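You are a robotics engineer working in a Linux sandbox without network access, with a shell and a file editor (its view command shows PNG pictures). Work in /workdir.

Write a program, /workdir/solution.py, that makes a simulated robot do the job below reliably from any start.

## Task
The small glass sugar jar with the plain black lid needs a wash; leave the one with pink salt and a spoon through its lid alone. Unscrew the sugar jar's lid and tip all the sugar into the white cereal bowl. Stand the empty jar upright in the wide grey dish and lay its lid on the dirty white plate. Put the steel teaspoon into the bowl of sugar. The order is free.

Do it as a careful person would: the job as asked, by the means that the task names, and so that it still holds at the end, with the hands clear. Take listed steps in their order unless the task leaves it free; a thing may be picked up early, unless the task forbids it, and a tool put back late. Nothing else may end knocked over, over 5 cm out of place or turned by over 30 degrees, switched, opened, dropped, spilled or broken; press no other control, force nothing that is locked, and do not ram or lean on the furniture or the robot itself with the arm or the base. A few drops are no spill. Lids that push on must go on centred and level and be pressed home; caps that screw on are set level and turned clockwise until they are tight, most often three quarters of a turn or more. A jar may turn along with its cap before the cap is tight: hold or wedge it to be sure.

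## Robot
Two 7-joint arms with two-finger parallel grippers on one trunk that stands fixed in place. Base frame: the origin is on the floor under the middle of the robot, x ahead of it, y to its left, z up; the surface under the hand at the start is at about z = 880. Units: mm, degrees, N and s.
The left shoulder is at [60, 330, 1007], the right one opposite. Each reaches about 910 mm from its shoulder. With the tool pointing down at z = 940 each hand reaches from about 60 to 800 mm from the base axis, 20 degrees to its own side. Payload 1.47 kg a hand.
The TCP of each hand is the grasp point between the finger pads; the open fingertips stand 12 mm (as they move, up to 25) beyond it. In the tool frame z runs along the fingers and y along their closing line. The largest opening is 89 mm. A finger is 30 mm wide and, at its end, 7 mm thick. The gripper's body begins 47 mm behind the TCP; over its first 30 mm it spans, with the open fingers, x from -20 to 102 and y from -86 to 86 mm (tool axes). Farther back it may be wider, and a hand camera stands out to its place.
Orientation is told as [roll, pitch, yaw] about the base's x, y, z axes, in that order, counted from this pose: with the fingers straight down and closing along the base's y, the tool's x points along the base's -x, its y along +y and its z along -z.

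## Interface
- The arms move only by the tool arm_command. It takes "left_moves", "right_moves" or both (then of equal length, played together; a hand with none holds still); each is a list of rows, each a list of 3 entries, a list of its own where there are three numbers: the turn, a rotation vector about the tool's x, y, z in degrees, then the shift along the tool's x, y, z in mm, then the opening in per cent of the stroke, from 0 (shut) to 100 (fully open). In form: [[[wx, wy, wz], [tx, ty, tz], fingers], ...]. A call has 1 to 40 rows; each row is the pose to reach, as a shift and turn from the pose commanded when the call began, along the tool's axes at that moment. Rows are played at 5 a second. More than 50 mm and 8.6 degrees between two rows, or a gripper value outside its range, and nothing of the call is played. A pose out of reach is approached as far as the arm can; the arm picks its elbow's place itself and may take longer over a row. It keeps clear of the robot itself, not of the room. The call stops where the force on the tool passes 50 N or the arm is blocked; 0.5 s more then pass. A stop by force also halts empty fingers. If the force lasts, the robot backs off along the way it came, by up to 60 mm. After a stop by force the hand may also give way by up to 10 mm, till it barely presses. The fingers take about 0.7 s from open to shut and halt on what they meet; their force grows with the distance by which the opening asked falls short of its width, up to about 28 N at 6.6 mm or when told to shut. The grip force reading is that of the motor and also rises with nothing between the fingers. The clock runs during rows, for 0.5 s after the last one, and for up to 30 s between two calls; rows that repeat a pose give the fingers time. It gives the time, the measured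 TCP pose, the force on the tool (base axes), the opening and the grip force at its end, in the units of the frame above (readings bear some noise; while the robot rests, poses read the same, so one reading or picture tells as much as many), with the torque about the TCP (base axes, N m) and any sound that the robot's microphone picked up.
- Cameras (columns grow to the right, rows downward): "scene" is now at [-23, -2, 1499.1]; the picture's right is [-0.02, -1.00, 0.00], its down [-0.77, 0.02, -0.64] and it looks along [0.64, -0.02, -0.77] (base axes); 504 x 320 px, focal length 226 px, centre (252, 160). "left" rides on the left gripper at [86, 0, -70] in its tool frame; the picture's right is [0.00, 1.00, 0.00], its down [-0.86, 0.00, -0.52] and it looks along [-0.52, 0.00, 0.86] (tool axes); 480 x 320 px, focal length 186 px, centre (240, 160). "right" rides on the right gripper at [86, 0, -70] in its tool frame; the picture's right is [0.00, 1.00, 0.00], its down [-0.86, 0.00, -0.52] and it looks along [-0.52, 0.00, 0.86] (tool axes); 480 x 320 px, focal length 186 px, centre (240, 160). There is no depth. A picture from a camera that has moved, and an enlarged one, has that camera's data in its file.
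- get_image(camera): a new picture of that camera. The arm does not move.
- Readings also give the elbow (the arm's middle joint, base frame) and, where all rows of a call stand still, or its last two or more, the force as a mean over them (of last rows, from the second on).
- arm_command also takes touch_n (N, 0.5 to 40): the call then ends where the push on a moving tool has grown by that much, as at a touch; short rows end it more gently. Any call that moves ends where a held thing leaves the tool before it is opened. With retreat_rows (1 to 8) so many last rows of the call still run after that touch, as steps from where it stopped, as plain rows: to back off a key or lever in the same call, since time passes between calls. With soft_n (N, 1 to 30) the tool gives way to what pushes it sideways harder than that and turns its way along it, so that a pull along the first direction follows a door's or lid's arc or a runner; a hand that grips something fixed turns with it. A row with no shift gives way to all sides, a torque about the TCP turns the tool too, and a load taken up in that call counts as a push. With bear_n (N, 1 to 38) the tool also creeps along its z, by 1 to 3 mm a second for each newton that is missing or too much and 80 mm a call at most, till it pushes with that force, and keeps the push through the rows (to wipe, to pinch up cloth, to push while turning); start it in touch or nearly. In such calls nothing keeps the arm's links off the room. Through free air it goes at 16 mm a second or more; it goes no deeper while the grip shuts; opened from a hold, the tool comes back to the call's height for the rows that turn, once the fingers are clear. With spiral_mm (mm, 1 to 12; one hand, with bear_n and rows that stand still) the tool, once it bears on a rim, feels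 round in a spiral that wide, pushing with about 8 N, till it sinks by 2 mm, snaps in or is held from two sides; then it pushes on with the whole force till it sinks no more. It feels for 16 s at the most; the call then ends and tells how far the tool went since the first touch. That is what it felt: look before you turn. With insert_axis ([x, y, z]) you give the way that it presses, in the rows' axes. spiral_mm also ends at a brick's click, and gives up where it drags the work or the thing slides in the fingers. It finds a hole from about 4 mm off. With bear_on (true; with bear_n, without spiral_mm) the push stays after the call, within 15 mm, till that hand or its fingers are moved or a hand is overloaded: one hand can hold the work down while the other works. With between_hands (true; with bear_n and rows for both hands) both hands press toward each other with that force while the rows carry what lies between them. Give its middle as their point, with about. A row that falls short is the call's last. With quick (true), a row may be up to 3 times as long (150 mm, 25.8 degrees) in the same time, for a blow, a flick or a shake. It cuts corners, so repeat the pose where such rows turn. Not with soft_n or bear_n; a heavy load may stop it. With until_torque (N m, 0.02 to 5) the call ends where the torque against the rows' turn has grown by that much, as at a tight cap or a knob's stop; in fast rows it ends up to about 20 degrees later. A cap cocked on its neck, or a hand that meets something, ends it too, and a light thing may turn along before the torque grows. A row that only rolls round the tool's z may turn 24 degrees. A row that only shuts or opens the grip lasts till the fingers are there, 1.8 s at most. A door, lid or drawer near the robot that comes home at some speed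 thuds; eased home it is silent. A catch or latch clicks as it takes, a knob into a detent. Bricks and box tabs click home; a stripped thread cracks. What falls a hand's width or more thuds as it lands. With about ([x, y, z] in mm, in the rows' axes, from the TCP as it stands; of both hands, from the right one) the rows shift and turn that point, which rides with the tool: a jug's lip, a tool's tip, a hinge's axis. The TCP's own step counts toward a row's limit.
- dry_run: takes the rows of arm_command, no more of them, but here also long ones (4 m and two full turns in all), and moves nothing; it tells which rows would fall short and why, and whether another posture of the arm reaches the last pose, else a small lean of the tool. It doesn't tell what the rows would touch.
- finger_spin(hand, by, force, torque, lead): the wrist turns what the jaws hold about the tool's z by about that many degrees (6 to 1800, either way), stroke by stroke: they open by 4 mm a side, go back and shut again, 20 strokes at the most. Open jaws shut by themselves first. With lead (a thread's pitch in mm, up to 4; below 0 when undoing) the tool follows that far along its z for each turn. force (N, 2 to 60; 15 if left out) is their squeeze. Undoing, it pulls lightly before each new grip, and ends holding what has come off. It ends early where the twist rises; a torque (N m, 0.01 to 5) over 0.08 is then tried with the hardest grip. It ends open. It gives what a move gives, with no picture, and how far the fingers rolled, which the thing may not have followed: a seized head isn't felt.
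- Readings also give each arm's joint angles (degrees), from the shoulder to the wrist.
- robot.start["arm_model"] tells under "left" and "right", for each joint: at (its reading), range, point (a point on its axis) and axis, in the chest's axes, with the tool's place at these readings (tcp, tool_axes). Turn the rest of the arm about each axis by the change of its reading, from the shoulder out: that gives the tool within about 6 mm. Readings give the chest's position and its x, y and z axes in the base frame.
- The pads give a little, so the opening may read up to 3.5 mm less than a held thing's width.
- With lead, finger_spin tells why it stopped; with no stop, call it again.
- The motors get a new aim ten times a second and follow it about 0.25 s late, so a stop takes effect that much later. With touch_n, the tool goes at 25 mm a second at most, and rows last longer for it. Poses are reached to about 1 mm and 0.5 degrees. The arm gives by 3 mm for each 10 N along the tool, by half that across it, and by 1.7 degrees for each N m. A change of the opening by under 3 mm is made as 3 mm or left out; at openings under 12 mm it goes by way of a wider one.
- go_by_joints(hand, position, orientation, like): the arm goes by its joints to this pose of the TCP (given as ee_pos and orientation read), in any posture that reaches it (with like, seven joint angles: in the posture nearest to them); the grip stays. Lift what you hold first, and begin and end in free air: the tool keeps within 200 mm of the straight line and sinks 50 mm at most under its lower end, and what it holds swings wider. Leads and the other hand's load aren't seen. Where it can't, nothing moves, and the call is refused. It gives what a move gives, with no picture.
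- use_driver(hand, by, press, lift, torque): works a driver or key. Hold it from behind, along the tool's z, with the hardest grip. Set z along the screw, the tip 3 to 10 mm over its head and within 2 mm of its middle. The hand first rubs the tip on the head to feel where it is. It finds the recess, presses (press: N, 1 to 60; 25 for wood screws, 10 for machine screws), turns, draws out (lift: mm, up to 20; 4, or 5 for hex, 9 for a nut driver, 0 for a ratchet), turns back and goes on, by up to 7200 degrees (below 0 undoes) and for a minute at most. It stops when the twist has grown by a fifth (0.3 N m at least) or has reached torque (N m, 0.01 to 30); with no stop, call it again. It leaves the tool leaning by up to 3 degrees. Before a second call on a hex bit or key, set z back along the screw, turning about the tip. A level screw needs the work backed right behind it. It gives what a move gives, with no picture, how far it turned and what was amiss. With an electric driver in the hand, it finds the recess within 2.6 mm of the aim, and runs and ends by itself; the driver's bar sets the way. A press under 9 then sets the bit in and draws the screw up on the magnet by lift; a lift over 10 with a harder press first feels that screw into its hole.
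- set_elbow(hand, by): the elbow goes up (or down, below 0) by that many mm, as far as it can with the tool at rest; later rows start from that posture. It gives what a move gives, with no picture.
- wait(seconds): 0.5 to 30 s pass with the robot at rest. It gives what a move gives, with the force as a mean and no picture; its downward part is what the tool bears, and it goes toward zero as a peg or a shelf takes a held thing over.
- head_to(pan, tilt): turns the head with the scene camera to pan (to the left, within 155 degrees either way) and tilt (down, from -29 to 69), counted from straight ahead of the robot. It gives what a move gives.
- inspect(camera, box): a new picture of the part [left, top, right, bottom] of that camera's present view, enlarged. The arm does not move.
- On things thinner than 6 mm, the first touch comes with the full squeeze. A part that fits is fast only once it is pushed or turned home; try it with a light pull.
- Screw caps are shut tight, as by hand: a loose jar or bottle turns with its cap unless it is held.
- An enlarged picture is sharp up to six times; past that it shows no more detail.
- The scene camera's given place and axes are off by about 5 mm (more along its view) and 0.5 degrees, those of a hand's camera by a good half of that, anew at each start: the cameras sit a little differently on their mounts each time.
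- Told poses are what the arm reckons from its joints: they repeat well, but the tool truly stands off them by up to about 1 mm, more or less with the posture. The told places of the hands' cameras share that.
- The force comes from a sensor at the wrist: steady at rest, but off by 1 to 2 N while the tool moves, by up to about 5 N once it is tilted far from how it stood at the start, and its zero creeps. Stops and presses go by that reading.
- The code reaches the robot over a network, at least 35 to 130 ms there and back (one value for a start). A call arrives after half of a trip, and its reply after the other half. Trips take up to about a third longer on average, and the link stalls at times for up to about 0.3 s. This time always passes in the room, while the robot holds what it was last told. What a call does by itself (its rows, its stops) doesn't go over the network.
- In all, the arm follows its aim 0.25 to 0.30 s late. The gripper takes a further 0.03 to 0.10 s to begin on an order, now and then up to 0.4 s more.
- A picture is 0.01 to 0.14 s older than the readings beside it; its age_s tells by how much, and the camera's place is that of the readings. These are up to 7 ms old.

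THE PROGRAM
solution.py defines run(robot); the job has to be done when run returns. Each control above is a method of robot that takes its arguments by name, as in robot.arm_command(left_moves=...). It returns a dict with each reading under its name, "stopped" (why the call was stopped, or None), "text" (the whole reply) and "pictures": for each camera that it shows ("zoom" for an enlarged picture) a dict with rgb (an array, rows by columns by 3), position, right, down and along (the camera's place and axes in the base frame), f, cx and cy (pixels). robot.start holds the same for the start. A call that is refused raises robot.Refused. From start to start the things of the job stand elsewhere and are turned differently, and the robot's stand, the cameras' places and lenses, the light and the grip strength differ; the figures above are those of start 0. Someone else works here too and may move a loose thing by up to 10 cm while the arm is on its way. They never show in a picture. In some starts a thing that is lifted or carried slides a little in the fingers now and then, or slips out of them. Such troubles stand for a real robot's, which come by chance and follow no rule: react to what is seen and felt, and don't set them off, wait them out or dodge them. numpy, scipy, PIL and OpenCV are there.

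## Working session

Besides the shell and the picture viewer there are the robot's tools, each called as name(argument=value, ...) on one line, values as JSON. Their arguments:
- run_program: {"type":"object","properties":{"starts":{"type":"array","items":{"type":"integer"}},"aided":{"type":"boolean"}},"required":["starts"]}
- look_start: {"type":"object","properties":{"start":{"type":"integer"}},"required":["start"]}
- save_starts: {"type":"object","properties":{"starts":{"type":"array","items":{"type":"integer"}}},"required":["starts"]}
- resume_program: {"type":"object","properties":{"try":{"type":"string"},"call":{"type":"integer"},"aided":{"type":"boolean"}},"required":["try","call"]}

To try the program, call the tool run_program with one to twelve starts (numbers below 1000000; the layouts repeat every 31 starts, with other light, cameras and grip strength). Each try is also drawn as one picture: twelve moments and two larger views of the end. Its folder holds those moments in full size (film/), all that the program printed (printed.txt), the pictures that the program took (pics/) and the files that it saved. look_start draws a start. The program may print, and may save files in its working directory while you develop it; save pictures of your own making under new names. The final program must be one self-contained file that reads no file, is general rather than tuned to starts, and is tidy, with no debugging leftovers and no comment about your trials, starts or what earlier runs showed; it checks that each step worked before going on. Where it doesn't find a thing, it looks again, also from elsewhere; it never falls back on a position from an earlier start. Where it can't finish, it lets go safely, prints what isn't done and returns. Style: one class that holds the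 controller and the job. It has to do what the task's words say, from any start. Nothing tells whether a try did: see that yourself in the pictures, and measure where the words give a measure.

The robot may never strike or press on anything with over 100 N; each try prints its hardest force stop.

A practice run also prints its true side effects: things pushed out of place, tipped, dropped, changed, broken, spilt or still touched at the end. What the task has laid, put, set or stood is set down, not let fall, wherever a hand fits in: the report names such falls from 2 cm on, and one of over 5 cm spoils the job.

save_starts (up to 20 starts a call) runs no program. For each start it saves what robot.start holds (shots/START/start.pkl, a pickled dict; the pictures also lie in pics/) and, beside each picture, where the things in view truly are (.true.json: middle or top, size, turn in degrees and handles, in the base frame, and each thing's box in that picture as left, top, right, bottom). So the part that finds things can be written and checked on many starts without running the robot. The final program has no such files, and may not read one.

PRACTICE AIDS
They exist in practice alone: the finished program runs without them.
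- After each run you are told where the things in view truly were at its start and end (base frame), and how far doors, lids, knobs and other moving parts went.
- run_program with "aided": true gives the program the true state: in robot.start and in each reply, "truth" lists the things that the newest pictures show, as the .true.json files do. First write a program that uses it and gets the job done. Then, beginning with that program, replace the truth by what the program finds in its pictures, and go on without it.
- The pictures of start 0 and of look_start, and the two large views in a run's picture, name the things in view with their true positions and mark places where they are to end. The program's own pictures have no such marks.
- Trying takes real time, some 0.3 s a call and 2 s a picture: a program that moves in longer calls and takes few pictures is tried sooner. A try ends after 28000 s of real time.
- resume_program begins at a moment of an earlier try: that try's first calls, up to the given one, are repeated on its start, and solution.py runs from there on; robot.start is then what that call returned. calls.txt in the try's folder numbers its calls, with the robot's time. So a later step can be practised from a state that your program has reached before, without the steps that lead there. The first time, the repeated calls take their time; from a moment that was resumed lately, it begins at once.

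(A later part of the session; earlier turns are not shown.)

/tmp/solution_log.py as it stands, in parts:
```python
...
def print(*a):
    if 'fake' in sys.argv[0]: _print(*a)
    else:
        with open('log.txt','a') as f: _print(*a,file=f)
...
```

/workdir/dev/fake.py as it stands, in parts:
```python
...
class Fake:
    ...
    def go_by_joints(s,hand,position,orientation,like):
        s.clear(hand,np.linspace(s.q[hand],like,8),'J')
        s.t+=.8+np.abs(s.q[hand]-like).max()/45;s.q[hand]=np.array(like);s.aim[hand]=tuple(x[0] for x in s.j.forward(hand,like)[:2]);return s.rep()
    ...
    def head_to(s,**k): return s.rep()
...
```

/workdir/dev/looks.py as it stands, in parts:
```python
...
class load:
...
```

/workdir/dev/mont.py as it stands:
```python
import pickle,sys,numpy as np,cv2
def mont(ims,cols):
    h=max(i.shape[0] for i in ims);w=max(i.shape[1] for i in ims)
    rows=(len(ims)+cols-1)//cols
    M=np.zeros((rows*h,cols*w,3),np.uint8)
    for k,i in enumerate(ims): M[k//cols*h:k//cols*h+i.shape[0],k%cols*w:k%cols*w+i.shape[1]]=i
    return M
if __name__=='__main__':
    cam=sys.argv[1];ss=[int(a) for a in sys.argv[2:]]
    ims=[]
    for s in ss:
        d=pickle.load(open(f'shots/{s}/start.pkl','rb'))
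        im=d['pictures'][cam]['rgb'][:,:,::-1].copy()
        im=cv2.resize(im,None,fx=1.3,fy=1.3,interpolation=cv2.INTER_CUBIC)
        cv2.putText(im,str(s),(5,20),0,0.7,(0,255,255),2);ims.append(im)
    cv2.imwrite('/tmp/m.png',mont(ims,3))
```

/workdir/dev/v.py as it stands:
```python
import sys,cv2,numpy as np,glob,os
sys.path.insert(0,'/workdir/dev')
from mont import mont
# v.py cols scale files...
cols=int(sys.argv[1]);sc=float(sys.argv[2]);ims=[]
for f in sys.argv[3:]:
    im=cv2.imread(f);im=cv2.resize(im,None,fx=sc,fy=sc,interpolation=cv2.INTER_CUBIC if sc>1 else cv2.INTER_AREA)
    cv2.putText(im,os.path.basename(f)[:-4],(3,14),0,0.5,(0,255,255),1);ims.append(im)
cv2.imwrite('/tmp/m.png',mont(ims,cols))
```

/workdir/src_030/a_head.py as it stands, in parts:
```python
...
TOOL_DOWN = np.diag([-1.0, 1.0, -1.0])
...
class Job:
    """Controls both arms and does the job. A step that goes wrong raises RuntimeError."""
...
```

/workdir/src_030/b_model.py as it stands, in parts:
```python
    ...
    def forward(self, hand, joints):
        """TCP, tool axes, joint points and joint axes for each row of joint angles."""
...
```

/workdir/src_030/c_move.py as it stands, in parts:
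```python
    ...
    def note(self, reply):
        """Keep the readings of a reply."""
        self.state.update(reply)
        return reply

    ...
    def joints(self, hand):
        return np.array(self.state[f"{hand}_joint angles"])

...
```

View /workdir/runs/031_start140/film.png

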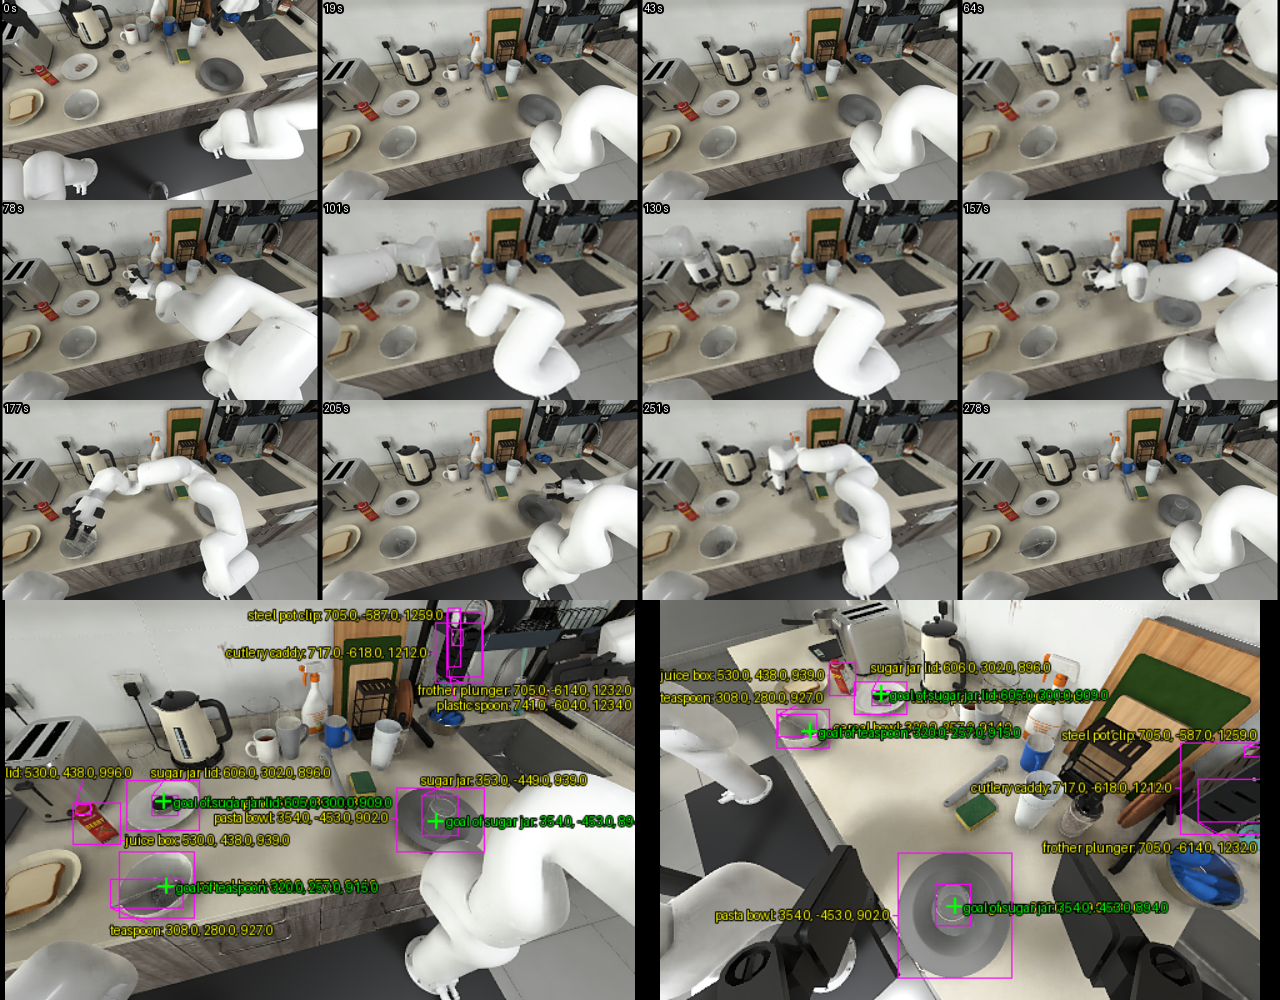

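```bash
cd /workdir && cat src/e_job.py | sed -n 258,500p; cat dev/res.py | head -60
```

```text
    def unscrew(self):
        """Hold the jar, turn the lid stroke by stroke till it comes off, and lay it on the plate."""
        shared = self.bring_jar_near()
        holder = shared.hold.hand
        turner = OTHER[holder]
        self.park(turner)
        hold = self.hold_jar(holder, LOW_GRIP, favour=self.toward(turner, self.at["jar"]), near=shared.hold.first)
        hold.keys[1] = self.joints(holder)
        twist = self.approach(None, lambda: self.plan_twist(turner, hold))
        self.move(turner, twist.poses()[1])
        self.has_moved("jar", [turner])
        self.centre_jar(holder)
        _, near, (top, begin), (_, end), away = twist.poses()
        rise = THREAD_PITCH * turn_between(begin, end)[2] / 360
        self.move(turner, near)
        at_rest = self.force(turner)[2]
        for stroke in range(12):
            grip = top + along(min(stroke * rise, 3))
            self.move(turner, (grip, begin), step=20, angle=20)
            width = self.grip(turner, "lid", JAR_WIDTH - 4, JAR_WIDTH + 7)
            self.move(turner, (grip + along(rise), end), angle=8)
            if self.comes_off(turner, at_rest):
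                break
            self.release(turner)
        else:
            raise RuntimeError("the lid did not come off")
        self.held[turner] = self.lid_load(width)
        self.opened = True
        self.move(turner, away, step=10)
        self.lay_lid(turner)
        self.release(holder)
        self.move(holder, hold.poses()[0])

    def comes_off(self, hand, at_rest):
        """Pull lightly at the lid, a little at a time; ease off again if it holds."""
        start = self.aim[hand]
        for _ in range(4):
            self.shift(hand, along(4))
            if at_rest - self.force(hand)[2] > 3:
                self.move(hand, start)
                return False
        return True

    def lay_lid(self, hand):
        """Lay the held lid on the plate."""
        above, down, *away = self.approach("plate", lambda: self.plan_lid(hand, placing=True)).poses()
        self.set_down(hand, above, down)
        self.at["lid"], self.doubt["lid"] = down[0] - along(LID_GRIP), MOVED
        self.move(hand, *away)
        self.has_moved("lid", [hand])
        self.park(hand)

    def fetch_lid(self):
        """Pick up the lid that lies loose."""
        def best_grip():
            options = [self.plan_lid(hand) for hand in HANDS]
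            for take in options:
                take.cost = max(take.cost, self.plan_lid(take.hand, placing=True, near=take.keys[1]).cost)
            return self.alone(cheapest(options))

        plan = self.approach("lid", best_grip)
        hand = plan.hand
        _, above, down = self.close_in("lid", plan, 1)
        self.move(hand, above, down)
        self.held[hand] = self.lid_load(self.grip(hand, "lid", JAR_WIDTH - 4, JAR_WIDTH + 7))
        del self.at["lid"]
        self.move(hand, above)

    def fetch_open_jar(self):
        """Pick up the open jar with the hand that can best pour from it and then stand it in the dish."""
        options = []
        for hand in HANDS:
            take = self.plan_side(hand, HIGH_GRIP, lambda: self.at["jar"])
            tip = self.plan_pour(hand, near=take.keys[-1])
            put = self.plan_side(hand, HIGH_GRIP, self.dish_floor, placing=True, near=tip.keys[0])
            options.append(SimpleNamespace(hand=hand, cost=max(take.cost, tip.cost) + min(put.cost, 2 * GOOD) / 3))
        self.lift_jar(self.alone(cheapest(options)).hand, HIGH_GRIP)

    def pour(self, hand):
        """Tip the held jar over the bowl and shake it out; turn back at once if the bowl has been moved."""
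        plan = self.approach("bowl", lambda: self.plan_pour(hand))
        poses = plan.poses()
        self.move(hand, *poses[:3])
        if self.has_moved("bowl"):
            return self.move(hand, *poses[1::-1])
        poses = plan.poses()
        self.move(hand, *poses[2:], angle=3)
        self.shake(hand)
        self.move(hand, *poses[-2::-1])
        self.poured, self.pours = True, self.pours + 1

    def go_on_with_jar(self, hand):
        """Pour from the held jar or stand it in the dish; where this hand or this grip won't do, put it aside."""
        grip = self.held[hand].grip
        if self.poured and self.plan_side(hand, grip, self.dish_floor, placing=True).cost < 2 * GOOD:
            self.stand_jar(hand, "dish", self.dish_floor)
        elif self.opened and not self.poured and grip == HIGH_GRIP and self.plan_pour(hand).cost < BEARABLE:
            self.pour(hand)
        else:
            self.stand_jar_aside(hand)

    def stand_jar_aside(self, hand):
        """Stand the jar on the counter: where it came from if it is still near there, else at a handy place."""
        spots = [self.came_from] if apart(self.came_from, self.aim[hand][0]) < 60 else []
        self.stand_jar(hand, None, (spots + self.free_spots() + [self.came_from])[0].copy)

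    def shake(self, hand):
        """Jog a hand up and down."""
        tcp, tool = self.aim[hand]
        self.move(hand, *[(tcp + along(12), tool), (tcp, tool)] * 3, (tcp, tool), (tcp, tool))

    def put_jar_in_dish(self):
        """Bring the empty jar from where it stands to the dish."""
        self.carry_jar(self.plan_carry(self.dish_floor, CARRY_GRIPS), "dish", self.dish_floor)

    def fetch_spoon(self):
        """Feel for the counter with the fingers astride the spoon's handle, pinch it and lift it."""
        def best_pinch():
            options = [self.plan_pinch(hand, flip) for hand in HANDS for flip in (0, 180)]
            for pinch in options:
                if pinch.cost < BEARABLE:
                    dip = self.plan_dip(pinch.hand, self.spoon_load(pinch), near=pinch.keys[-1])
                    pinch.cost = max(pinch.cost, dip.cost)
            return self.alone(cheapest(options))

        for hand in HANDS:
            self.park(hand)
        pinch = self.approach("spoon", best_pinch)
        hand = pinch.hand
        self.release(hand, SPOON_OPENING)
        _, down, away = self.close_in("spoon", pinch, 1, short=18)
        self.move(hand, (down[0] + along(12), down[1]))
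        self.move(hand, (down[0] - along(4), down[1]), step=3, touch=3)
        self.shift(hand, along(-SPOON_OPENING / 2 * abs(down[1][2, 1])))  # The lower finger rises as it shuts.
        self.grip(hand, "spoon", 1.5, 14)
        self.held[hand] = self.spoon_load(pinch)
        del self.at["spoon"]
        self.move(hand, away)

    def dip_spoon(self, hand):
        """Lay the held spoon in the bowl, and look whether it leans on the rim."""
        plan = self.approach("bowl", lambda: self.plan_dip(hand, self.held[hand]))
        above, down, away = plan.poses()
        self.move(hand, above, (down[0] + along(20), down[1]))
        self.move(hand, down, step=4, touch=2.5)
        self.release(hand, SPOON_OPENING)
        self.move(hand, away)
        self.release(hand)
        self.dipped = self.handle_in_bowl(self.snap(hand), plan.values[0] + 180) > 0.45

    # ------------------------------------------------------------------ the whole job

    def lies_in(self, name, vessel, slack):
        """Whether a thing has been set down in a vessel, rather than fallen into it."""
        return {name, vessel} <= self.at.keys() - self.fallen and apart(self.at[name], self.at[vessel]) < slack

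    def undone(self):
        """What is left of the job, in words."""
        tasks = {"the lid is not unscrewed": self.opened,
                 "the lid is not on the plate": self.lies_in("lid", "plate", 50),
                 "the sugar is not in the bowl": self.poured,
                 "the jar is not in the dish": self.poured and self.lies_in("jar", "dish", 40),
                 "the spoon is not in the bowl": self.dipped}
        return [task for task, done in tasks.items() if not done]

    def next_step(self):
        """What to do next, or None if it is time to look round."""
        when_holding = {"lid": self.lay_lid, "spoon": self.dip_spoon, "jar": self.go_on_with_jar}
        for hand, held in self.held.items():
            if held:
                return partial(when_holding[held.name], hand)
        if not self.opened:
            return self.unscrew
        if not self.lies_in("lid", "plate", 50):
            return self.fetch_lid
        if not self.poured:
            return self.fetch_open_jar
        if not self.lies_in("jar", "dish", 40):
            return self.put_jar_in_dish
        return self.fetch_spoon if "spoon" in self.at else None

    def back_off(self):
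        """Open the empty hands and draw them up and away from the counter."""
        for hand in self.upper_first():
            tcp, tool = self.aim[hand]
            if self.held[hand] or tcp[2] > COUNTER + 200:
                continue
            self.release(hand, STROKE if self.state[f"{hand}_width"] > SPOON_OPENING + 5 else SPOON_OPENING)
            with suppress(RuntimeError):
                self.shift(hand, along(50) - 15 * tool[:, 2])
                self.shift(hand, along(40) - 30 * level(self.toward(hand, tcp)))

    def let_go(self, hand):
        """Put down what a hand still holds, without doing more of the job."""
        if self.held[hand].name == "jar":
            return self.stand_jar_aside(hand)
        self.shift(hand, along(COUNTER - self.aim[hand][0][2]), step=5, touch=3)
        self.release(hand, self.state[f"{hand}_width"] + 20)

    def run(self):
        """Look round and do the next steps till a last look finds all done; after a trouble, begin with a look."""
        troubles = Counter()
        for _ in range(ROUNDS):
            try:
                self.survey()
                if not self.undone():
                    return
                for _ in range(8):
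                    step = self.next_step()
                    if step is None:
                        break
                    step()
            except RuntimeError as trouble:
                print(f"Trouble: {trouble}.")
                self.back_off()
                self.doubt = {name: max(doubt, MOVED) for name, doubt in self.doubt.items()}
                troubles[str(trouble)] += 1
                if max(troubles.values()) >= REPEATS:
                    break
        for hand in self.upper_first():
            with suppress(RuntimeError):
                if self.held[hand]:
                    self.let_go(hand)
                self.back_off()
                self.park(hand)
        print(f"Not done: {', '.join(self.undone()) or 'the last check'}.")


def run(robot):
    Job(robot).run()
RES=eval(open('/workdir/dev/res.txt').read())
_run0=run
class _R:
    def __init__(s,r):
        s.r=r;d=pickle.load(open(f'/workdir/runs/{RES[0]}/looks.pkl','rb'))['start']
        now=r.wait(seconds=0.5);s.start={**d,**now,'arm_model':d['arm_model'],'pictures':{},'head pan, tilt':d['head pan, tilt']}
    def __getattr__(s,k): return getattr(s.r,k)
_jr=Job.run
def _jr2(s):
    for h in HANDS: s.opening[h]=s.state[h+'_width']
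    s.opened=RES[1].get('opened',False)
    s.back_off();s.survey();s.__dict__.update(RES[1]);_jr(s)
Job.run=_jr2
def run(robot): _run0(_R(robot))
```

```bash
cd /workdir && cat src/d_see.py; cat dev/build.py | head -60
```

```text
    # ------------------------------------------------------------------ seeing

    def view(self, picture, camera):
        """A picture as layers: lightness, warmth, bare counter and nearness of the robot's own parts."""
        position, axes = np.array(picture["position"]), np.array([picture[key] for key in ("right", "down", "along")])
        red, green, blue = np.log(picture["rgb"].astype(np.float32) + 8).transpose(2, 0, 1)
        rows, columns = np.mgrid[2:red.shape[0]:4, 2:red.shape[1]:4]
        rays = np.dstack([columns - picture["cx"], rows - picture["cy"], np.full(rows.shape, picture["f"])]) @ axes
        rays /= np.linalg.norm(rays, axis=2, keepdims=True)
        nearness = np.zeros(rows.shape, np.float32)
        for hand in HANDS:
            centres, radii = self.balls(hand, self.joints(hand), self.state[f"{hand}_width"], self.held[hand])
            for offset, radius in zip(centres[0] - position, radii + (-1 if hand == camera else 10)):
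                distance = np.linalg.norm(offset)
                if distance > radius + 5:
                    hidden = rays @ offset > np.sqrt(distance ** 2 - radius ** 2)
                    nearness = np.maximum(nearness, hidden / np.float32(distance))
        nearness = cv2.resize(nearness, red.shape[::-1], interpolation=cv2.INTER_NEAREST)
        colours = np.dstack([(red + green + blue) / 3, (red + green) / 2 - blue, red - green])
        view = SimpleNamespace(position=position, axes=axes, f=picture["f"], middle=(picture["cx"], picture["cy"]))
        view.layers = np.dstack([colours[..., :2], self.bare_counter(view, colours, nearness == 0), 1 - nearness])
        return view

    def snap(self, camera, zoom=False):
        """A new view from a camera; with zoom, enlarged on the middle of the counter and the things found so far."""
        view = self.view(self.robot.get_image(camera=camera)["pictures"][camera], camera)
        if zoom:
            areas = [self.middle + square(300, 300)]
            areas += [place + along(40) + square(130, 130) for place in self.at.values()]
            corners = np.clip(self.project(view, np.reshape(areas, (-1, 3))), 0, view.layers.shape[1::-1])
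            if np.ptp(corners, axis=0).min() > 40:
                box = [int(edge) for edge in (*corners.min(0), *corners.max(0))]
                view = self.view(self.robot.inspect(camera=camera, box=box)["pictures"]["zoom"], camera)
        return view

    @staticmethod
    def project(view, points):
        """Column and row at which points show in a view."""
        local = (points - view.position) @ view.axes.T
        return (view.f * local[..., :2] / np.maximum(local[..., 2:], 1) + view.middle - 0.5).astype(np.float32)

    def sample(self, view, layers, points):
        """The values of a view's layers where points show in it."""
        return cv2.remap(layers.astype(np.float32), self.project(view, points), None, cv2.INTER_LINEAR)

    def flatten(self, view, points):
        """The layers of a view at a level grid of points, and the size of its pixels there in cells."""
        distance = np.linalg.norm(points - view.position, axis=-1)
        size = distance / view.f / CELL
        layers = cv2.GaussianBlur(view.layers[..., :3], (0, 0), np.clip(0.4 / size.min(), 0.3, 2))
        free = self.sample(view, view.layers[..., 3], points) > 1 - 1 / distance
        light, warm, bare = self.sample(view, layers, points).transpose(2, 0, 1)
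        return light, warm, bare, ndimage.minimum_filter(free, 5), np.maximum(size, 1)

    def bare_counter(self, view, colours, free):
        """The pixels that show bare counter: large, smooth patches of its colour."""
        smooth = (ndimage.gaussian_gradient_magnitude(colours[..., 0], 1) < 0.028) & free
        colours = cv2.GaussianBlur(colours, (0, 0), 1.5)
        samples = self.sample(view, np.dstack([colours, smooth]), self.middle + square(300, 10)).reshape(-1, 4)
        samples = samples[samples[:, 3] > 0.99, :3]
        if len(samples) < 20:
            return np.zeros_like(smooth)
        usual = np.median(samples[samples[:, 1] >= np.percentile(samples[:, 1], 40)], 0)
        alike = np.all(np.abs(colours - usual + (0.3, -0.01, 0)) < (0.7, 0.075, 0.04), 2)
        labels = ndimage.label(ndimage.binary_opening(smooth & alike))[0]
        areas = np.bincount(labels.ravel())[1:]
        large = np.isin(labels, 1 + np.flatnonzero(areas > 0.15 * areas.max(initial=0)))
        return ndimage.binary_dilation(large, iterations=2)

    def map_clutter(self, views):
        """Carve away the space through which bare counter is seen; what stays on the counter is clutter.

        It is no taller than its foot can bear, and may be a little wider higher up.
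        """
        grid, heights = self.middle + square(800, 10), np.arange(0.0, CLUTTER_HEIGHT, 10)
        votes = np.array([sum(self.sample(view, view.layers[..., 2], grid + along(height)) > 0.5 for view in views)
                          for height in heights])
        sure = cv2.findNonZero(np.uint8(ndimage.binary_opening(votes[0] > 1, iterations=2)))
        if sure is None:
            raise RuntimeError("the counter was not found")
        counter = cv2.fillConvexPoly(np.zeros(grid.shape[:2], np.uint8), cv2.convexHull(sure), 1)
        taken = (votes[0] == 0) & (np.maximum.accumulate(counter) > 0)
        for name, place in self.at.items():
            taken &= apart(grid, place) > SHAPES[name][1] + 25
        steady = 100 * (ndimage.maximum_filter(ndimage.distance_transform_edt(taken), 5) - 0.95)
        self.clutter = np.minimum.accumulate(votes == 0) & taken & (heights[:, None, None] < steady)
        self.clutter[4:] = ndimage.binary_dilation(self.clutter[4:], np.ones((1, 3, 3)), 2, votes[4:] == 0)
        self.spots = grid[(ndimage.distance_transform_edt(counter) > 7) & ~taken]
        self.clear_away()

    def clear_away(self):
        """Take the spoon, once found, out of the clutter, and measure the room that is left."""
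        if "spoon" in self.at:
            offsets = (self.middle + square(800, 10) - self.at["spoon"]) @ turn(along(self.spoon_heading))
            self.clutter &= np.any(np.abs(offsets[..., :2]) > (80, 30), 2)
        self.gaps = 10 * ndimage.distance_transform_edt(~self.clutter)

    def room(self, points):
        """Distance from points to the clutter, which goes on above the map. Till it is mapped, it may be anywhere."""
        if self.clutter is None:
            return points[..., 2] - COUNTER - CLUTTER_HEIGHT
        cells = (points - self.middle + (800, 800, 0)) / 10
        return ndimage.map_coordinates(self.gaps, np.moveaxis(cells, -1, 0)[[2, 0, 1]], order=1, mode="nearest")

    @staticmethod
    def gather(image, pattern):
        """Weighted mean of an image under a pattern, for every place of the pattern."""
        pattern = (pattern / np.abs(pattern).sum()).astype(np.float32)
        return cv2.filter2D(image.astype(np.float32), -1, pattern, borderType=cv2.BORDER_CONSTANT)

    @staticmethod
    def slope(image, blur):
        """The gradient of an image, as complex numbers."""
        return ndimage.gaussian_filter(image, blur, (1, 0)) + 1j * ndimage.gaussian_filter(image, blur, (0, 1))

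    def match_round(self, name, view, points, expected):
        """How well a round thing would fit a view at each point, and how much of it would show.

        Where it is expected, its outline counts even if the light gives it another tone.
        """
        outlines, darker, cooler = LOOKS[name]
        fit = 1.0
        for radius, height in outlines[::-1]:
            light, warm, _, free, size = self.flatten(view, points + along(height))
            offsets = square(radius + 25) @ (1, 1j, 0)
            out = np.abs(offsets) - radius
            ring = np.exp(-(out / 1.5) ** 2 / 2)
            across = ring * np.exp(2j * np.angle(offsets))
            slopes = [size * self.slope(light, 0.7), size * self.slope(2 * warm, 1.2)]
            edges = free * np.sum(np.square(slopes), 0) / (np.sum(np.abs(slopes) ** 2, 0) + 0.012 ** 2)
            agreement = (self.gather(edges.real, across.real) + self.gather(edges.imag, across.imag)) * 2 / np.pi
            fit = fit * np.maximum(0.02, agreement) ** (1 / len(outlines))
        for layer, band in ((light, darker), (warm, cooler)):
            if band and free.any():
                layer = free * (layer - np.median(layer[free]))
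                outside, inside = (self.gather(layer, zone) / (self.gather(free, zone) + 0.01)
                                   for zone in ((out > 5) & (out < 22), (out < -4) & (out > -35)))
                fit *= np.maximum(0.7 * expected, np.interp(outside - inside, band, (0, 1, 1, 0)))
        return fit[None], self.gather(free, ring)

    def match_spoon(self, view, points):
        """The same for the spoon, for each heading: its head and handle must stand out from a quiet ground."""
        light, warm, bare, free, _ = self.flatten(view, points + along(8))

        def stand_out(layer, unit):
            usual = np.median(layer[free]) if free.any() else 0
            coded = np.clip(128 + free * (layer - usual) * 8 / unit, 0, 255).astype(np.uint8)
            return (coded.astype(float) - cv2.medianBlur(coded, 25)) / 8

        odd = stand_out(light, 0.1) ** 2 + np.minimum(0, stand_out(cv2.GaussianBlur(warm, (0, 0), 1), 0.04)) ** 2
        odd = free * odd / (1 + odd)
        solid, restless = ndimage.grey_closing(odd, 3), odd + 0.15 * ~free
        fits = []
        for heading in HEADINGS:
            x, y, _ = (square(100) @ turn(along(heading))).transpose(2, 0, 1)
            head = np.hypot((x - 47) / 1.5, y)
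            handle = np.hypot(np.maximum(0, np.abs(x + 27) - 42), y)
            around = (head > 20) & (handle > 8)
            parts = [self.gather(solid, inner) - 1.5 * self.gather(restless, around & outer)
                     for inner, outer in ((head < 14, head < 30), (np.exp(-(handle / 3) ** 2), handle < 20))]
            fits.append(np.sqrt(np.prod(np.maximum(0, parts), 0)))
        disc = np.linalg.norm(square(60), axis=2) < 60
        seen = self.gather(free, disc)
        return 1.3 * np.array(fits) * np.minimum(seen, 2.5 * self.gather(bare, disc)), seen

    def find(self, name, views, centre, span):
        """The best fit for a thing within span of a place; where it is known to have been, less will do.

        The views may disagree as far as they are in doubt.
        """
        kind = "open jar" if name == "jar" and self.opened else name
        points = centre + square(span + 25 + (SHAPES[name][1] if name in SHAPES else 70))
        headings = level(HEADINGS if name == "spoon" else np.zeros(1))

        def around(place, distance, direction):
            aligned = (headings @ direction > 0.95) | (distance >= LOST)
            return (apart(points, place) < distance) & aligned[:, None, None]

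        known = max(MOVED, self.doubt[name]) if name in self.at else 0
        expected = around(self.at.get(name, centre), known, level(self.spoon_heading * (name == "spoon")))
        total, shown, fits = 0.0, 0.0, []
        for view in views:
            if name == "spoon":
                fit, seen = self.match_spoon(view, points)
            else:
                fit, seen = self.match_round(kind, view, points, expected[0] & (known < LOST))
            doubt = 2 + np.linalg.norm(view.position - centre) / 100
            slack = 2 * int(doubt / CELL) + 1
            total = total + ndimage.maximum_filter(fit, (3, slack, slack), mode=("wrap", "constant", "constant"))
            shown = shown + seen
            fits.append((fit, seen, doubt))
        score = total / (shown + 0.5) * (np.abs(points - centre).max(2) <= span) * (1 + 0.6 * expected)
        turned, *cell = np.unravel_index(score.argmax(), score.shape)
        best = points[tuple(cell)]
        results, weights = [], []
        for fit, seen, doubt in fits:
            fit = fit * around(best, 1.5 * doubt + 3, headings[turned]) + 1e-6 * around(best, 1, headings[turned])
            peak = np.maximum(0, fit - 0.85 * fit.max())
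            peak /= peak.sum()
            doubt = 2 + (doubt - 2) / max(0.6, seen[tuple(cell)])
            results.append(np.r_[np.tensordot(peak.sum(0), points, 2), peak.sum((1, 2)) @ headings, doubt])
            weights.append(fit.max() ** 3 / doubt ** 2)
        place, direction, (doubt,) = np.split(np.average(results, 0, weights), (3, 6))
        return SimpleNamespace(score=score.max(), place=place, heading=bearing(direction), doubt=doubt,
                               shown=shown[len(shown) // 2, len(shown) // 2])

    def lid_on_jar(self, views):
        """Whether the lid has fallen back onto the jar's mouth."""
        points = self.at["jar"] + square(90)
        fits = [self.match_round("jar", view, points, False)[0][0] for view in views]
        return np.mean([fit[apart(points, self.at["jar"]) < 25].max() for fit in fits]) > FOUND

    def handle_in_bowl(self, view, heading):
        """How clearly a view shows a thin line that rises from the bowl's floor over its rim at about this heading."""
        _, radius, height, depth = SHAPES["bowl"]
        heading, sway = np.mgrid[heading - 16:heading + 16:0.5, -20:21:4.0].reshape(2, -1, 1)
        floor = self.at["bowl"] + along(depth + 6) + along(sway, level(heading + 90))
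        rim = self.at["bowl"] + along(height + 4) + radius * level(heading)
        lines = floor + np.linspace(0.5, 1.2, 24)[:, None] * (rim - floor)
        middle, *sides = (self.sample(view, view.layers, lines + side * level(heading + 90)) for side in (0, 8, -8))
        steps = np.array(sides)[..., 0] - middle[..., 0]
        contrast = np.abs(steps).min(0) * (steps.prod(0) > 0)
        free = np.all(np.array([middle, *sides])[..., 3] == 1, 0)
        return np.max(np.sum(np.minimum(1, contrast / 0.12) * free, 1) / (np.sum(free, 1) + 3))

    def spoon_in_bowl(self, views):
        """Whether most of the views show a handle in the bowl, at whatever heading."""
        return any(np.median([self.handle_in_bowl(view, heading) for view in views]) > 0.5
                   for heading in range(0, 360, 30))

    def grains_in_jar(self, hand):
        """The share of the held jar's floor that is speckled."""
        view, (tcp, tool), offsets = self.snap(hand), self.pose(hand), square(24)
        floor = tcp + tool @ self.held[hand].foot + along(8) + offsets
        speckles = self.sample(view, cv2.cornerMinEigenVal(view.layers[..., 0].astype(np.float32), 5), floor)
        return np.mean(speckles[np.linalg.norm(offsets, axis=2) < 24] > 0.003)

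    def believe(self, name, found, refine=True):
        """Take over a place that is new or, with refine, better seen than the known one. Says if it is new."""
        new = name not in self.at or apart(found.place, self.at[name]) > MOVED + found.doubt
        if new or refine and found.doubt < max(CLOSE, self.doubt[name]):
            self.at[name], self.doubt[name] = found.place, found.doubt
            if name == "spoon":
                self.spoon_heading = found.heading
        return new

    def has_moved(self, name, cameras=CAMERAS, refine=True):
        """Look at a thing again, and say whether it has been moved. A faint fit at its old place says no."""
        found = self.find(name, [self.snap(camera) for camera in cameras], self.at[name], 125)
        if found.score >= FOUND:
            return self.believe(name, found, refine)
        still_there = found.score > FOUND / 2 and apart(found.place, self.at[name]) < MOVED
        if found.shown > 0.8 and not still_there:
            raise RuntimeError(f"the {name} is no longer where it was")
        return False

    def survey(self):
        """Find the things that the next steps need, looking from more places while any is missing."""
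        free = [hand for hand in self.upper_first() if not self.held[hand]]
        for hand in free:
            self.park(hand)
            self.release(hand)
        self.note(self.robot.head_to(pan=self.ahead, tilt=48))
        views = [self.snap("scene", zoom=True)] + [self.snap(hand) for hand in HANDS]
        if self.doubt.get("lid") == LOST and self.lid_on_jar(views):
            del self.at["lid"], self.doubt["lid"]
            self.opened = False
        names = ["bowl", "dish", "plate", "jar"] + ["lid"] * self.opened + ["spoon"] * (self.poured and not self.dipped)
        missing = [name for name in names if name not in [held.name for held in self.held.values() if held]]
        for attempt, aside in enumerate((None, 20, -10, 45)):
            for hand in free if aside else ():
                self.travel(hand, self.overhead_posture(hand, aside))
                views.append(self.snap(hand))
                self.park(hand)
            if aside or self.clutter is not None:
                missing = [name for name in missing if not self.locate(name, views, widely=attempt > 1)]
            if not missing:
                break
        if missing == ["spoon"] and self.spoon_in_bowl(views):
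            self.dipped = True
        elif missing:
            raise RuntimeError(f"the {missing[0]} was not found")
        if self.clutter is None:
            self.map_clutter(views + self.first_views + [self.snap("scene")])
        self.clear_away()

    def locate(self, name, views, widely):
        """Search for a thing near where it last was, or else anywhere on the counter."""
        areas = [(self.at[name], 125, FOUND)] if name in self.at else []
        if widely or not areas:
            areas.append((self.middle, 420 if name == "spoon" else 620, SURE))
        for centre, span, enough in areas:
            found = self.find(name, views, centre, span)
            if found.score > enough and (self.spots is None or apart(self.spots, found.place).min() < 100):
                self.believe(name, found)
                return True
        return False
import sys
src=''.join(open(f'/workdir/src/{n}.py').read() for n in('a_head','b_model','c_move','d_see','e_job'))
for x in sys.argv[1:]: src+='\n\n'+open(f'/workdir/dev/{x}.py').read()
open('/workdir/solution.py','w').write(src)
```

```bash
cd /workdir && cp solution.py /tmp/sol_log.py && cat > solution.py <<'EOF'
import numpy as np
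from PIL import Image
def run(robot):
    s=robot.start
    for k in s:
        if k.startswith('right') or k in('stopped','time_s'): print(k,s[k])
    p=np.array(s['right_ee_pos'])-np.array([-23,-2,1499])
    pan=np.degrees(np.arctan2(p[1],p[0])); tilt=np.degrees(np.arctan2(-p[2],np.hypot(p[0],p[1])))
    robot.head_to(pan=float(pan),tilt=float(np.clip(tilt,-25,65)))
    for c in('scene','right','left'):
        r=robot.get_image(camera=c)
        Image.fromarray(r['pictures'][c]['rgb']).save(f'x_{c}.png')
EOF
```

```text
(no output)
```

resume_program(try="031_start140", call=37)

```text
start 140: the program ran to its end; ended at 61 s after 4 calls; force stops 1, the hardest at 52 N; side effects: cup unit door r is still touched; picture: runs/032_start140/film.png
truly, at the start (base frame, mm): sugar jar middle [549.0, 61.0, 932.0], turned 168.0 degrees; cereal bowl middle [320.0, 257.0, 914.0], turned 39.0 degrees; pasta bowl middle [354.0, -453.0, 902.0], turned -94.0 degrees; sugar jar lid middle [549.0, 61.0, 981.0], turned 168.0 degrees; lunch plate middle [605.0, 300.0, 890.0], turned -90.0 degrees; teaspoon middle [622.0, -61.0, 887.0], turned -76.0 degrees; sponge middle [550.0, -305.0, 896.0]; plastic beaker middle [645.0, -404.0, 977.0], turned -90.0 degrees; lid middle [530.0, 438.0, 996.0], turned -60.0 degrees; plastic beaker middle [645.0, -404.0, 943.0], turned -90.0 degrees
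truly, at the end (base frame, mm): sugar jar middle [549.0, 61.0, 932.0], turned 168.0 degrees; cereal bowl middle [320.0, 257.0, 914.0], turned 39.0 degrees; pasta bowl middle [354.0, -453.0, 902.0], turned -94.0 degrees; sugar jar lid middle [549.0, 61.0, 981.0], turned 168.0 degrees; lunch plate middle [605.0, 300.0, 890.0], turned -90.0 degrees; teaspoon middle [622.0, -61.0, 887.0], turned -76.0 degrees; right cup cupboard door middle [651.0, -74.0, 1892.0], turned to -0.0 degrees (shut 0.0, open 90.0); lid middle [530.0, 438.0, 996.0], turned -60.0 degrees; juice box middle [530.0, 438.0, 939.0], turned -60.0 degrees
truly, parts that move: toaster browning dial turns from 0 (shut) to 250 (open) degrees: 100 at the start, 100 to 100 on the way, 100 at the end; kettle lid turns from 0 (shut) to 82 (open) degrees: -0 at the start, -0 to -0 on the way, -0 at the end; right cup cupboard door turns from 0 (shut) to 90 (open) degrees: -0 at the start, -0 to -0 on the way, -0 at the end
stopped stopped (right hand): the force on the tool passed its limit at 52 N (the readings are from after the stop); the commanded pose is now the measured one
time_s 59.0
right_ee_pos [624.4, -227.4, 1566.2]
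right_orientation [146.8, 54.8, -28.2]
right_ft_force [-7.6, -0.1, -3.7]
right_ft_torque [-0.07, 0.06, -0.09]
right_width 89.5
right_grip_force 1.9
right_joint angles [-25.0, 0.1, 35.2, 89.4, -0.6, -28.3, -20.5]
right_elbow [112.0, -320.9, 1300.1]
```

```bash
cd /workdir && python - <<'EOF'
import json,glob,pickle,numpy as np
seen={}
for n in range(31):
    out=[]
    for f in glob.glob(f'shots/{n}/pics/*.true.json'):
        d=json.load(open(f))
        L=d if isinstance(d,list) else d.get('things',d)
        for t in L:
            nm=t.get('name','?')
            p=t.get('middle') or t.get('top')
            if p and p[2]>1150: out.append((nm,[round(x) for x in p],[round(x) for x in t.get('size',[])]))
    s=pickle.load(open(f'shots/{n}/start.pkl','rb'))
    print(n,s['head pan, tilt'],sorted(set(map(str,out)))[:4])
EOF
ls runs/032_start140; grep -c . runs/032_start140/printed.txt
```

```text
0 [-1.4, 50.2] []
1 [-12.8, 53.2] []
2 [1.9, 54.2] []
3 [-16.4, 47.2] []
4 [-24.3, 53.0] []
5 [-13.5, 40.7] []
6 [-14.5, 63.4] []
7 [-2.6, 46.1] []
8 [-5.5, 53.1] []
9 [-4.4, 38.1] []
10 [-8.7, 47.0] []
11 [-17.6, 51.9] []
12 [-14.1, 42.3] []
13 [-24.1, 39.3] []
14 [-11.4, 49.5] []
15 [-23.9, 52.5] []
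16 [-11.9, 51.2] []
17 [-19.6, 56.7] []
18 [-14.9, 40.8] []
19 [-22.9, 52.1] []
20 [-11.2, 48.9] []
21 [-13.7, 42.4] []
22 [-21.8, 40.4] []
23 [-4.3, 42.1] []
24 [-20.0, 53.3] []
25 [-15.5, 60.8] []
26 [-10.2, 44.8] []
27 [34.8, 42.5] []
28 [-13.3, 44.0] []
29 [-12.1, 45.2] []
30 [-12.5, 55.0] []
calls.txt
film
film.png
pics
printed.txt
solution.py
x_left.png
x_right.png
x_scene.png
10
```

```bash
cd /workdir && python dev/v.py 3 1 runs/032_start140/x_scene.png runs/032_start140/x_right.png runs/032_start140/x_left.png
```

```text
(no output)
```

View /tmp/m.png

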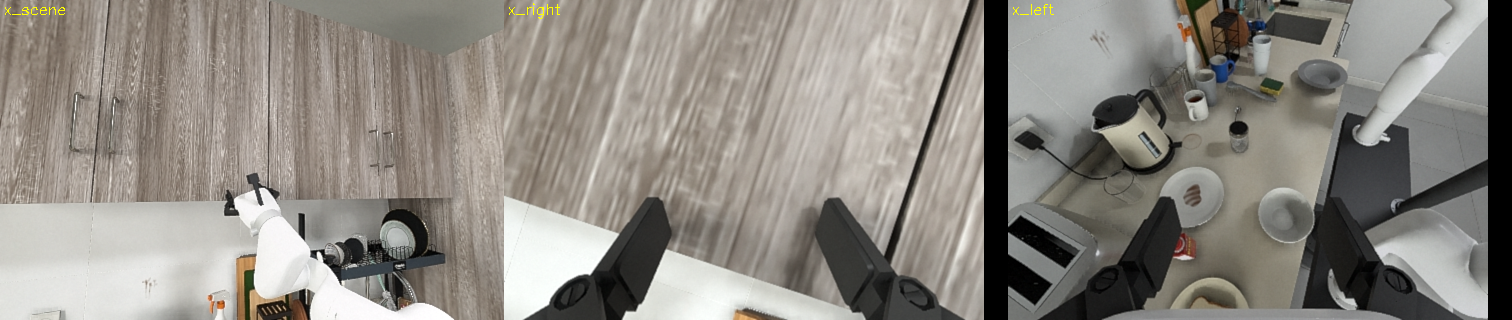

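```bash
cd /workdir && cat dev/bg.py | head -60; grep -h "swing failed" runs/0[23]*/log.txt | cut -c1-150 | tail -40
```

```text
"""rough true model of the background (layout 0 frame), for measuring clearances offline"""
import numpy as np
OFF={0:(0,0),1:(-50,0),2:(0,0),3:(50,-50),4:(-50,-100),5:(50,-50),6:(0,0),7:(50,50),8:(50,0),9:(50,-50),10:(50,0),11:(0,-100),12:(50,-50),13:(100,-100),14:(-50,-50),15:(50,-100),16:(-50,0),17:(50,-50),18:(0,-50),19:(100,-100),20:(-50,0),21:(0,50),22:(50,-50),23:(100,-50),24:(-50,-50),25:(0,0),26:(-50,50),27:(150,0),28:(100,-50),29:(50,0),30:(-50,-100)}
# name: x,y,half x,half y,yaw,top height,round
BG={'juice':(580,438,24,19,-60,125,0),'toaster':(785,560,130,80,0,190,0),'glass':(850,365,38,38,0,110,1),'kettle':(890,186,78,78,0,225,1),'khandle':(890,80,12,35,0,200,0),
'mug':(822,-10,42,42,0,95,1),'latte':(825,-125,45,45,0,135,1),'bluemug':(830,-290,42,42,0,100,1),'beaker':(695,-404,42,42,0,160,1),
'sponge':(600,-305,46,32,0,32,0),'brush':(675,-228,125,22,0,40,0),'bread':(449,559,112,112,0,45,1),'spray':(915,-205,40,40,0,270,1),'jug':(935,-20,60,60,0,190,1),
'salt':(720,-490,38,38,0,170,1),'boards':(920,-420,70,140,0,380,0),'rack':(850,-850,160,290,0,520,0),'wall':(1100,0,100,2000,0,1000,0)}
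def to_kitchen(n,P):
    P=np.array(P,float)
    if n%31==27:
        c=np.sqrt(.5);P=P@np.array([[c,-c,0],[c,c,0],[0,0,1]])
    return P-(*OFF[n%31],880)
def from_kitchen(n,P):
    P=np.array(P,float)+(*OFF[n%31],880)
    if n%31==27:
        c=np.sqrt(.5);P=P@np.array([[c,-c,0],[c,c,0],[0,0,1]]).T
    return P
def dist(n,P):
    K=to_kitchen(n,P);out={}
    for k,(x,y,a,b,yaw,h,rd) in BG.items():
        d=K[...,:2]-(x,y);c,s=np.cos(np.radians(yaw)),np.sin(np.radians(yaw));d=np.abs(d@np.array([[c,-s],[s,c]]))
        side=np.linalg.norm(d,axis=-1)-a if rd else np.linalg.norm(np.maximum(d-(a,b),0),axis=-1)+np.minimum((d-(a,b)).max(-1),0)
        up=K[...,2]-h;out[k]=np.hypot(np.maximum(side,0),np.maximum(up,0))+np.minimum(np.maximum(side,up),0)
    return out
if __name__=='__main__':
    import sys;from looks import *
    L=load(sys.argv[1]);n=int(sys.argv[1].split('start')[1]);ims=[]
    for i in (3,5,6,7,8,2):
        v=L.view(i);im=cv2.resize(v.rgb[:,:,::-1],None,fx=1.5,fy=1.5)
        for k,(x,y,a,b,yaw,h,rd) in BG.items():
            if k=='wall': continue
            o=a*level(np.arange(0,360,20.)) if rd else np.array([(a,b,0),(a,-b,0),(-a,-b,0),(-a,b,0)])@turn(along(yaw)).T
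            for z,col in((0,(0,255,0)),(h,(255,0,255))):
                u=L.job.project(v,from_kitchen(n,o+(x,y,z)))
                if abs(u).max()<2000: cv2.polylines(im,[np.int32(u*1.5)],True,col,1)
        ims.append(im)
    cv2.imwrite('/tmp/m.png',mont(ims,2))
!! swing failed left [-14.2, 45.3, 94.8, 81.3, -48.7, 90.9, 18.2] [-9.5, 40.1, 98.5, 87.8, -40.0, 97.2, 17.6] 
!! swing failed left [-15.0, 42.9, 90.1, 89.5, -37.8, 86.1, 20.8] [-9.5, 40.1, 98.5, 87.8, -40.0, 97.2, 17.6] 
!! swing failed left [-16.4, 47.5, 93.3, 78.1, -34.0, 93.0, 19.2] [-9.5, 40.1, 98.5, 87.8, -40.0, 97.2, 17.6] 
!! swing failed left [-31.0, 27.9, 69.2, 74.4, -22.3, 111.9, -11.0] [-3.7, 54.0, 108.0, 85.4, -53.7, 107.2, 28.2] 
!! swing failed left [-19.8, 44.1, 92.0, 74.2, -48.4, 100.4, 16.6] [-3.7, 54.0, 108.0, 85.4, -53.7, 107.2, 28.2] 
!! swing failed left [-15.7, 52.2, 98.6, 75.8, -52.8, 98.3, 25.2] [-3.7, 54.0, 108.0, 85.4, -53.7, 107.2, 28.2] 
!! swing failed left [-13.2, 40.6, 83.3, 76.9, -39.0, 93.2, 15.6] [-10.9, 30.7, 91.5, 88.7, -30.7, 91.9, 12.3] 
!! swing failed left [-16.6, 36.6, 82.5, 78.6, -37.0, 86.4, 17.6] [-10.9, 30.7, 91.5, 88.7, -30.7, 91.9, 12.3] 
!! swing failed left [-17.2, 32.5, 76.1, 84.3, -33.3, 94.6, 12.0] [-10.9, 30.7, 91.5, 88.7, -30.7, 91.9, 12.3] 
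!! swing failed left [-15.5, 24.7, 69.1, 83.0, -32.0, 94.7, 10.6] [-10.1, 26.1, 86.7, 88.6, -26.0, 89.9, 10.8] 
!! swing failed left [-16.4, 24.5, 72.4, 88.3, -29.6, 86.7, 20.3] [-10.1, 26.1, 86.7, 88.6, -26.0, 89.9, 10.8] 
!! swing failed left [-23.0, 27.3, 76.8, 79.4, -29.1, 87.8, 17.0] [-10.1, 26.1, 86.7, 88.6, -26.0, 89.9, 10.8] 
!! swing failed left [-23.7, 22.4, 72.3, 92.8, -30.9, 85.0, 10.2] [-7.6, 16.9, 76.9, 89.6, -16.5, 86.6, 0.8] 
!! swing failed left [-24.0, 22.4, 70.6, 87.9, -19.3, 80.6, 12.6] [-7.6, 16.9, 76.9, 89.6, -16.5, 86.6, 0.8] 
!! swing failed left [-20.2, 22.7, 69.5, 88.2, -19.5, 86.4, 0.9] [-7.6, 16.9, 76.9, 89.6, -16.5, 86.6, 0.8] 
!! swing failed left [-16.2, 62.9, 115.6, 74.6, -63.2, 111.9, 51.0] [18.9, 87.0, 143.1, 85.6, -90.9, 143.2, 60.1] 
!! swing failed left [-19.4, 47.4, 101.8, 72.3, -45.1, 86.3, 53.9] [-7.8, 69.1, 127.5, 70.6, -77.4, 106.1, 63.1] 
!! swing failed left [-32.6, 44.9, 108.1, 72.0, -36.9, 94.6, 40.8] [-21.2, 61.6, 126.2, 69.5, -61.5, 108.8, 50.5] 
!! swing failed left [-23.3, 22.0, 70.5, 74.7, -21.9, 80.9, -1.4] [-1.7, 12.9, 67.7, 89.5, -11.9, 85.6, -3.4] 
!! swing failed left [-10.1, 25.9, 60.3, 84.1, -15.9, 80.3, -2.0] [-1.7, 12.9, 67.7, 89.5, -11.9, 85.6, -3.4] 
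!! swing failed left [-18.6, 18.9, 59.8, 73.1, -21.5, 88.6, -10.2] [-1.7, 12.9, 67.7, 89.5, -11.9, 85.6, -3.4] 
!! swing failed right [-43.9, -15.0, -2.3, 92.0, 65.5, 127.3, -94.6] [58.7, 24.1, -5.2, 95.3, 146.1, 23.2, -148.3] 
!! swing failed right [-43.9, -15.0, -2.3, 92.0, 65.5, 127.3, -94.6] [58.7, 24.1, -5.2, 95.3, 146.1, 23.2, -148.3] 
!! swing failed right [-43.9, -15.0, -2.3, 92.0, 65.5, 127.3, -94.6] [58.7, 24.1, -5.2, 95.3, 146.1, 23.2, -148.3] 
!! swing failed right [-43.9, -15.0, -2.3, 92.0, 65.5, 127.3, -94.6] [46.0, 25.3, 8.3, 94.1, 135.9, 23.9, -145.2] 
!! swing failed right [-43.9, -15.0, -2.3, 92.0, 65.5, 127.3, -94.6] [46.0, 25.3, 8.3, 94.1, 135.9, 23.9, -145.2] 
!! swing failed right [-43.9, -15.0, -2.3, 92.0, 65.5, 127.3, -94.6] [46.0, 25.3, 8.3, 94.1, 135.9, 23.9, -145.2] 
!! swing failed right [-43.9, -15.0, -2.3, 92.0, 65.5, 127.3, -94.6] [74.2, 25.4, -24.2, 97.3, 142.0, 28.6, -137.9] 
!! swing failed right [-43.9, -15.0, -2.3, 92.0, 65.5, 127.3, -94.6] [74.2, 25.4, -24.2, 97.3, 142.0, 28.6, -137.9] 
!! swing failed right [-43.9, -15.0, -2.3, 92.0, 65.5, 127.3, -94.6] [74.2, 25.4, -24.2, 97.3, 142.0, 28.6, -137.9] 
!! swing failed right [-43.9, -15.0, -2.3, 92.0, 65.5, 127.3, -94.6] [56.9, 25.3, -6.8, 95.5, 128.8, 31.5, -134.6] 
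!! swing failed right [-43.9, -15.0, -2.3, 92.0, 65.5, 127.3, -94.6] [56.9, 25.3, -6.8, 95.5, 128.8, 31.5, -134.6] 
!! swing failed right [-43.9, -15.0, -2.3, 92.0, 65.5, 127.3, -94.6] [56.9, 25.3, -6.8, 95.5, 128.8, 31.5, -134.6] 
!! swing failed right [-43.9, -15.0, -2.3, 92.0, 65.5, 127.3, -94.6] [33.6, 26.6, 21.8, 94.1, 127.6, 23.7, -143.8] 
!! swing failed right [-43.9, -15.0, -2.3, 92.0, 65.5, 127.3, -94.6] [33.6, 26.6, 21.8, 94.1, 127.6, 23.7, -143.8] 
!! swing failed right [-43.9, -15.0, -2.3, 92.0, 65.5, 127.3, -94.6] [33.6, 26.6, 21.8, 94.1, 127.6, 23.7, -143.8] 
!! swing failed right [-43.9, -15.0, -2.3, 92.0, 65.5, 127.3, -94.6] [87.1, 27.0, -39.2, 100.0, 143.9, 31.3, -133.6] 
!! swing failed right [-43.9, -15.0, -2.3, 92.0, 65.5, 127.3, -94.6] [87.1, 27.0, -39.2, 100.0, 143.9, 31.3, -133.6] 
!! swing failed right [-43.9, -15.0, -2.3, 92.0, 65.5, 127.3, -94.6] [87.1, 27.0, -39.2, 100.0, 143.9, 31.3, -133.6] 
!! swing failed right [-79.7, 25.1, 54.6, 61.7, -115.4, -87.8, 82.9] [61.9, -11.8, -29.6, 137.8, 139.4, 31.3, -153.7] 
```

```bash
cd /workdir && python dev/build.py && cat >> solution.py <<'EOF'

import pickle
def run(robot):
    d=pickle.load(open('/workdir/runs/031_start140/looks.pkl','rb'))['start']
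    now=robot.wait(seconds=0.5)
    class R:
        start={**d,**now,'arm_model':d['arm_model'],'pictures':{},'head pan, tilt':d['head pan, tilt']}
        def __getattr__(s,k): return getattr(robot,k)
    s=Job(R());h='right'
    q0=s.joints(h);goal=np.array([61.9,-11.8,-29.6,137.8,139.4,31.3,-153.7])
    print('q0',q0)
    def go(q):
        tcp,tool,P,A=(p[0] for p in s.forward(h,q))
        sv=np.linalg.svd(np.c_[np.cross(A,tcp-P),250*A],compute_uv=False)[-1]
        ang=Rotation.from_matrix(tool@TOOL_DOWN).as_euler('xyz',degrees=True)
        try:
            r=s.note(robot.go_by_joints(hand=h,position=tcp.tolist(),orientation=ang.tolist(),like=q.tolist()))
            print(np.round(q).astype(int).tolist(),'sv %.0f'%sv,'->',np.round(s.joints(h)-q).astype(int).tolist(),r['time_s'],r['text'][:60].replace('\n','|'))
        except robot.Refused as e: print(np.round(q),'sv %.0f'%sv,'refused',str(e)[:200])
        return np.abs(s.joints(h)-q).max()<25
    for t in (0.1,0.15,0.5,0.4,0.35,0.3,0.2,0.22,0.28,0.25):
        if not go(q0+t*(goal-q0)): break
        if not go(q0): break
EOF
```

```text
(no output)
```

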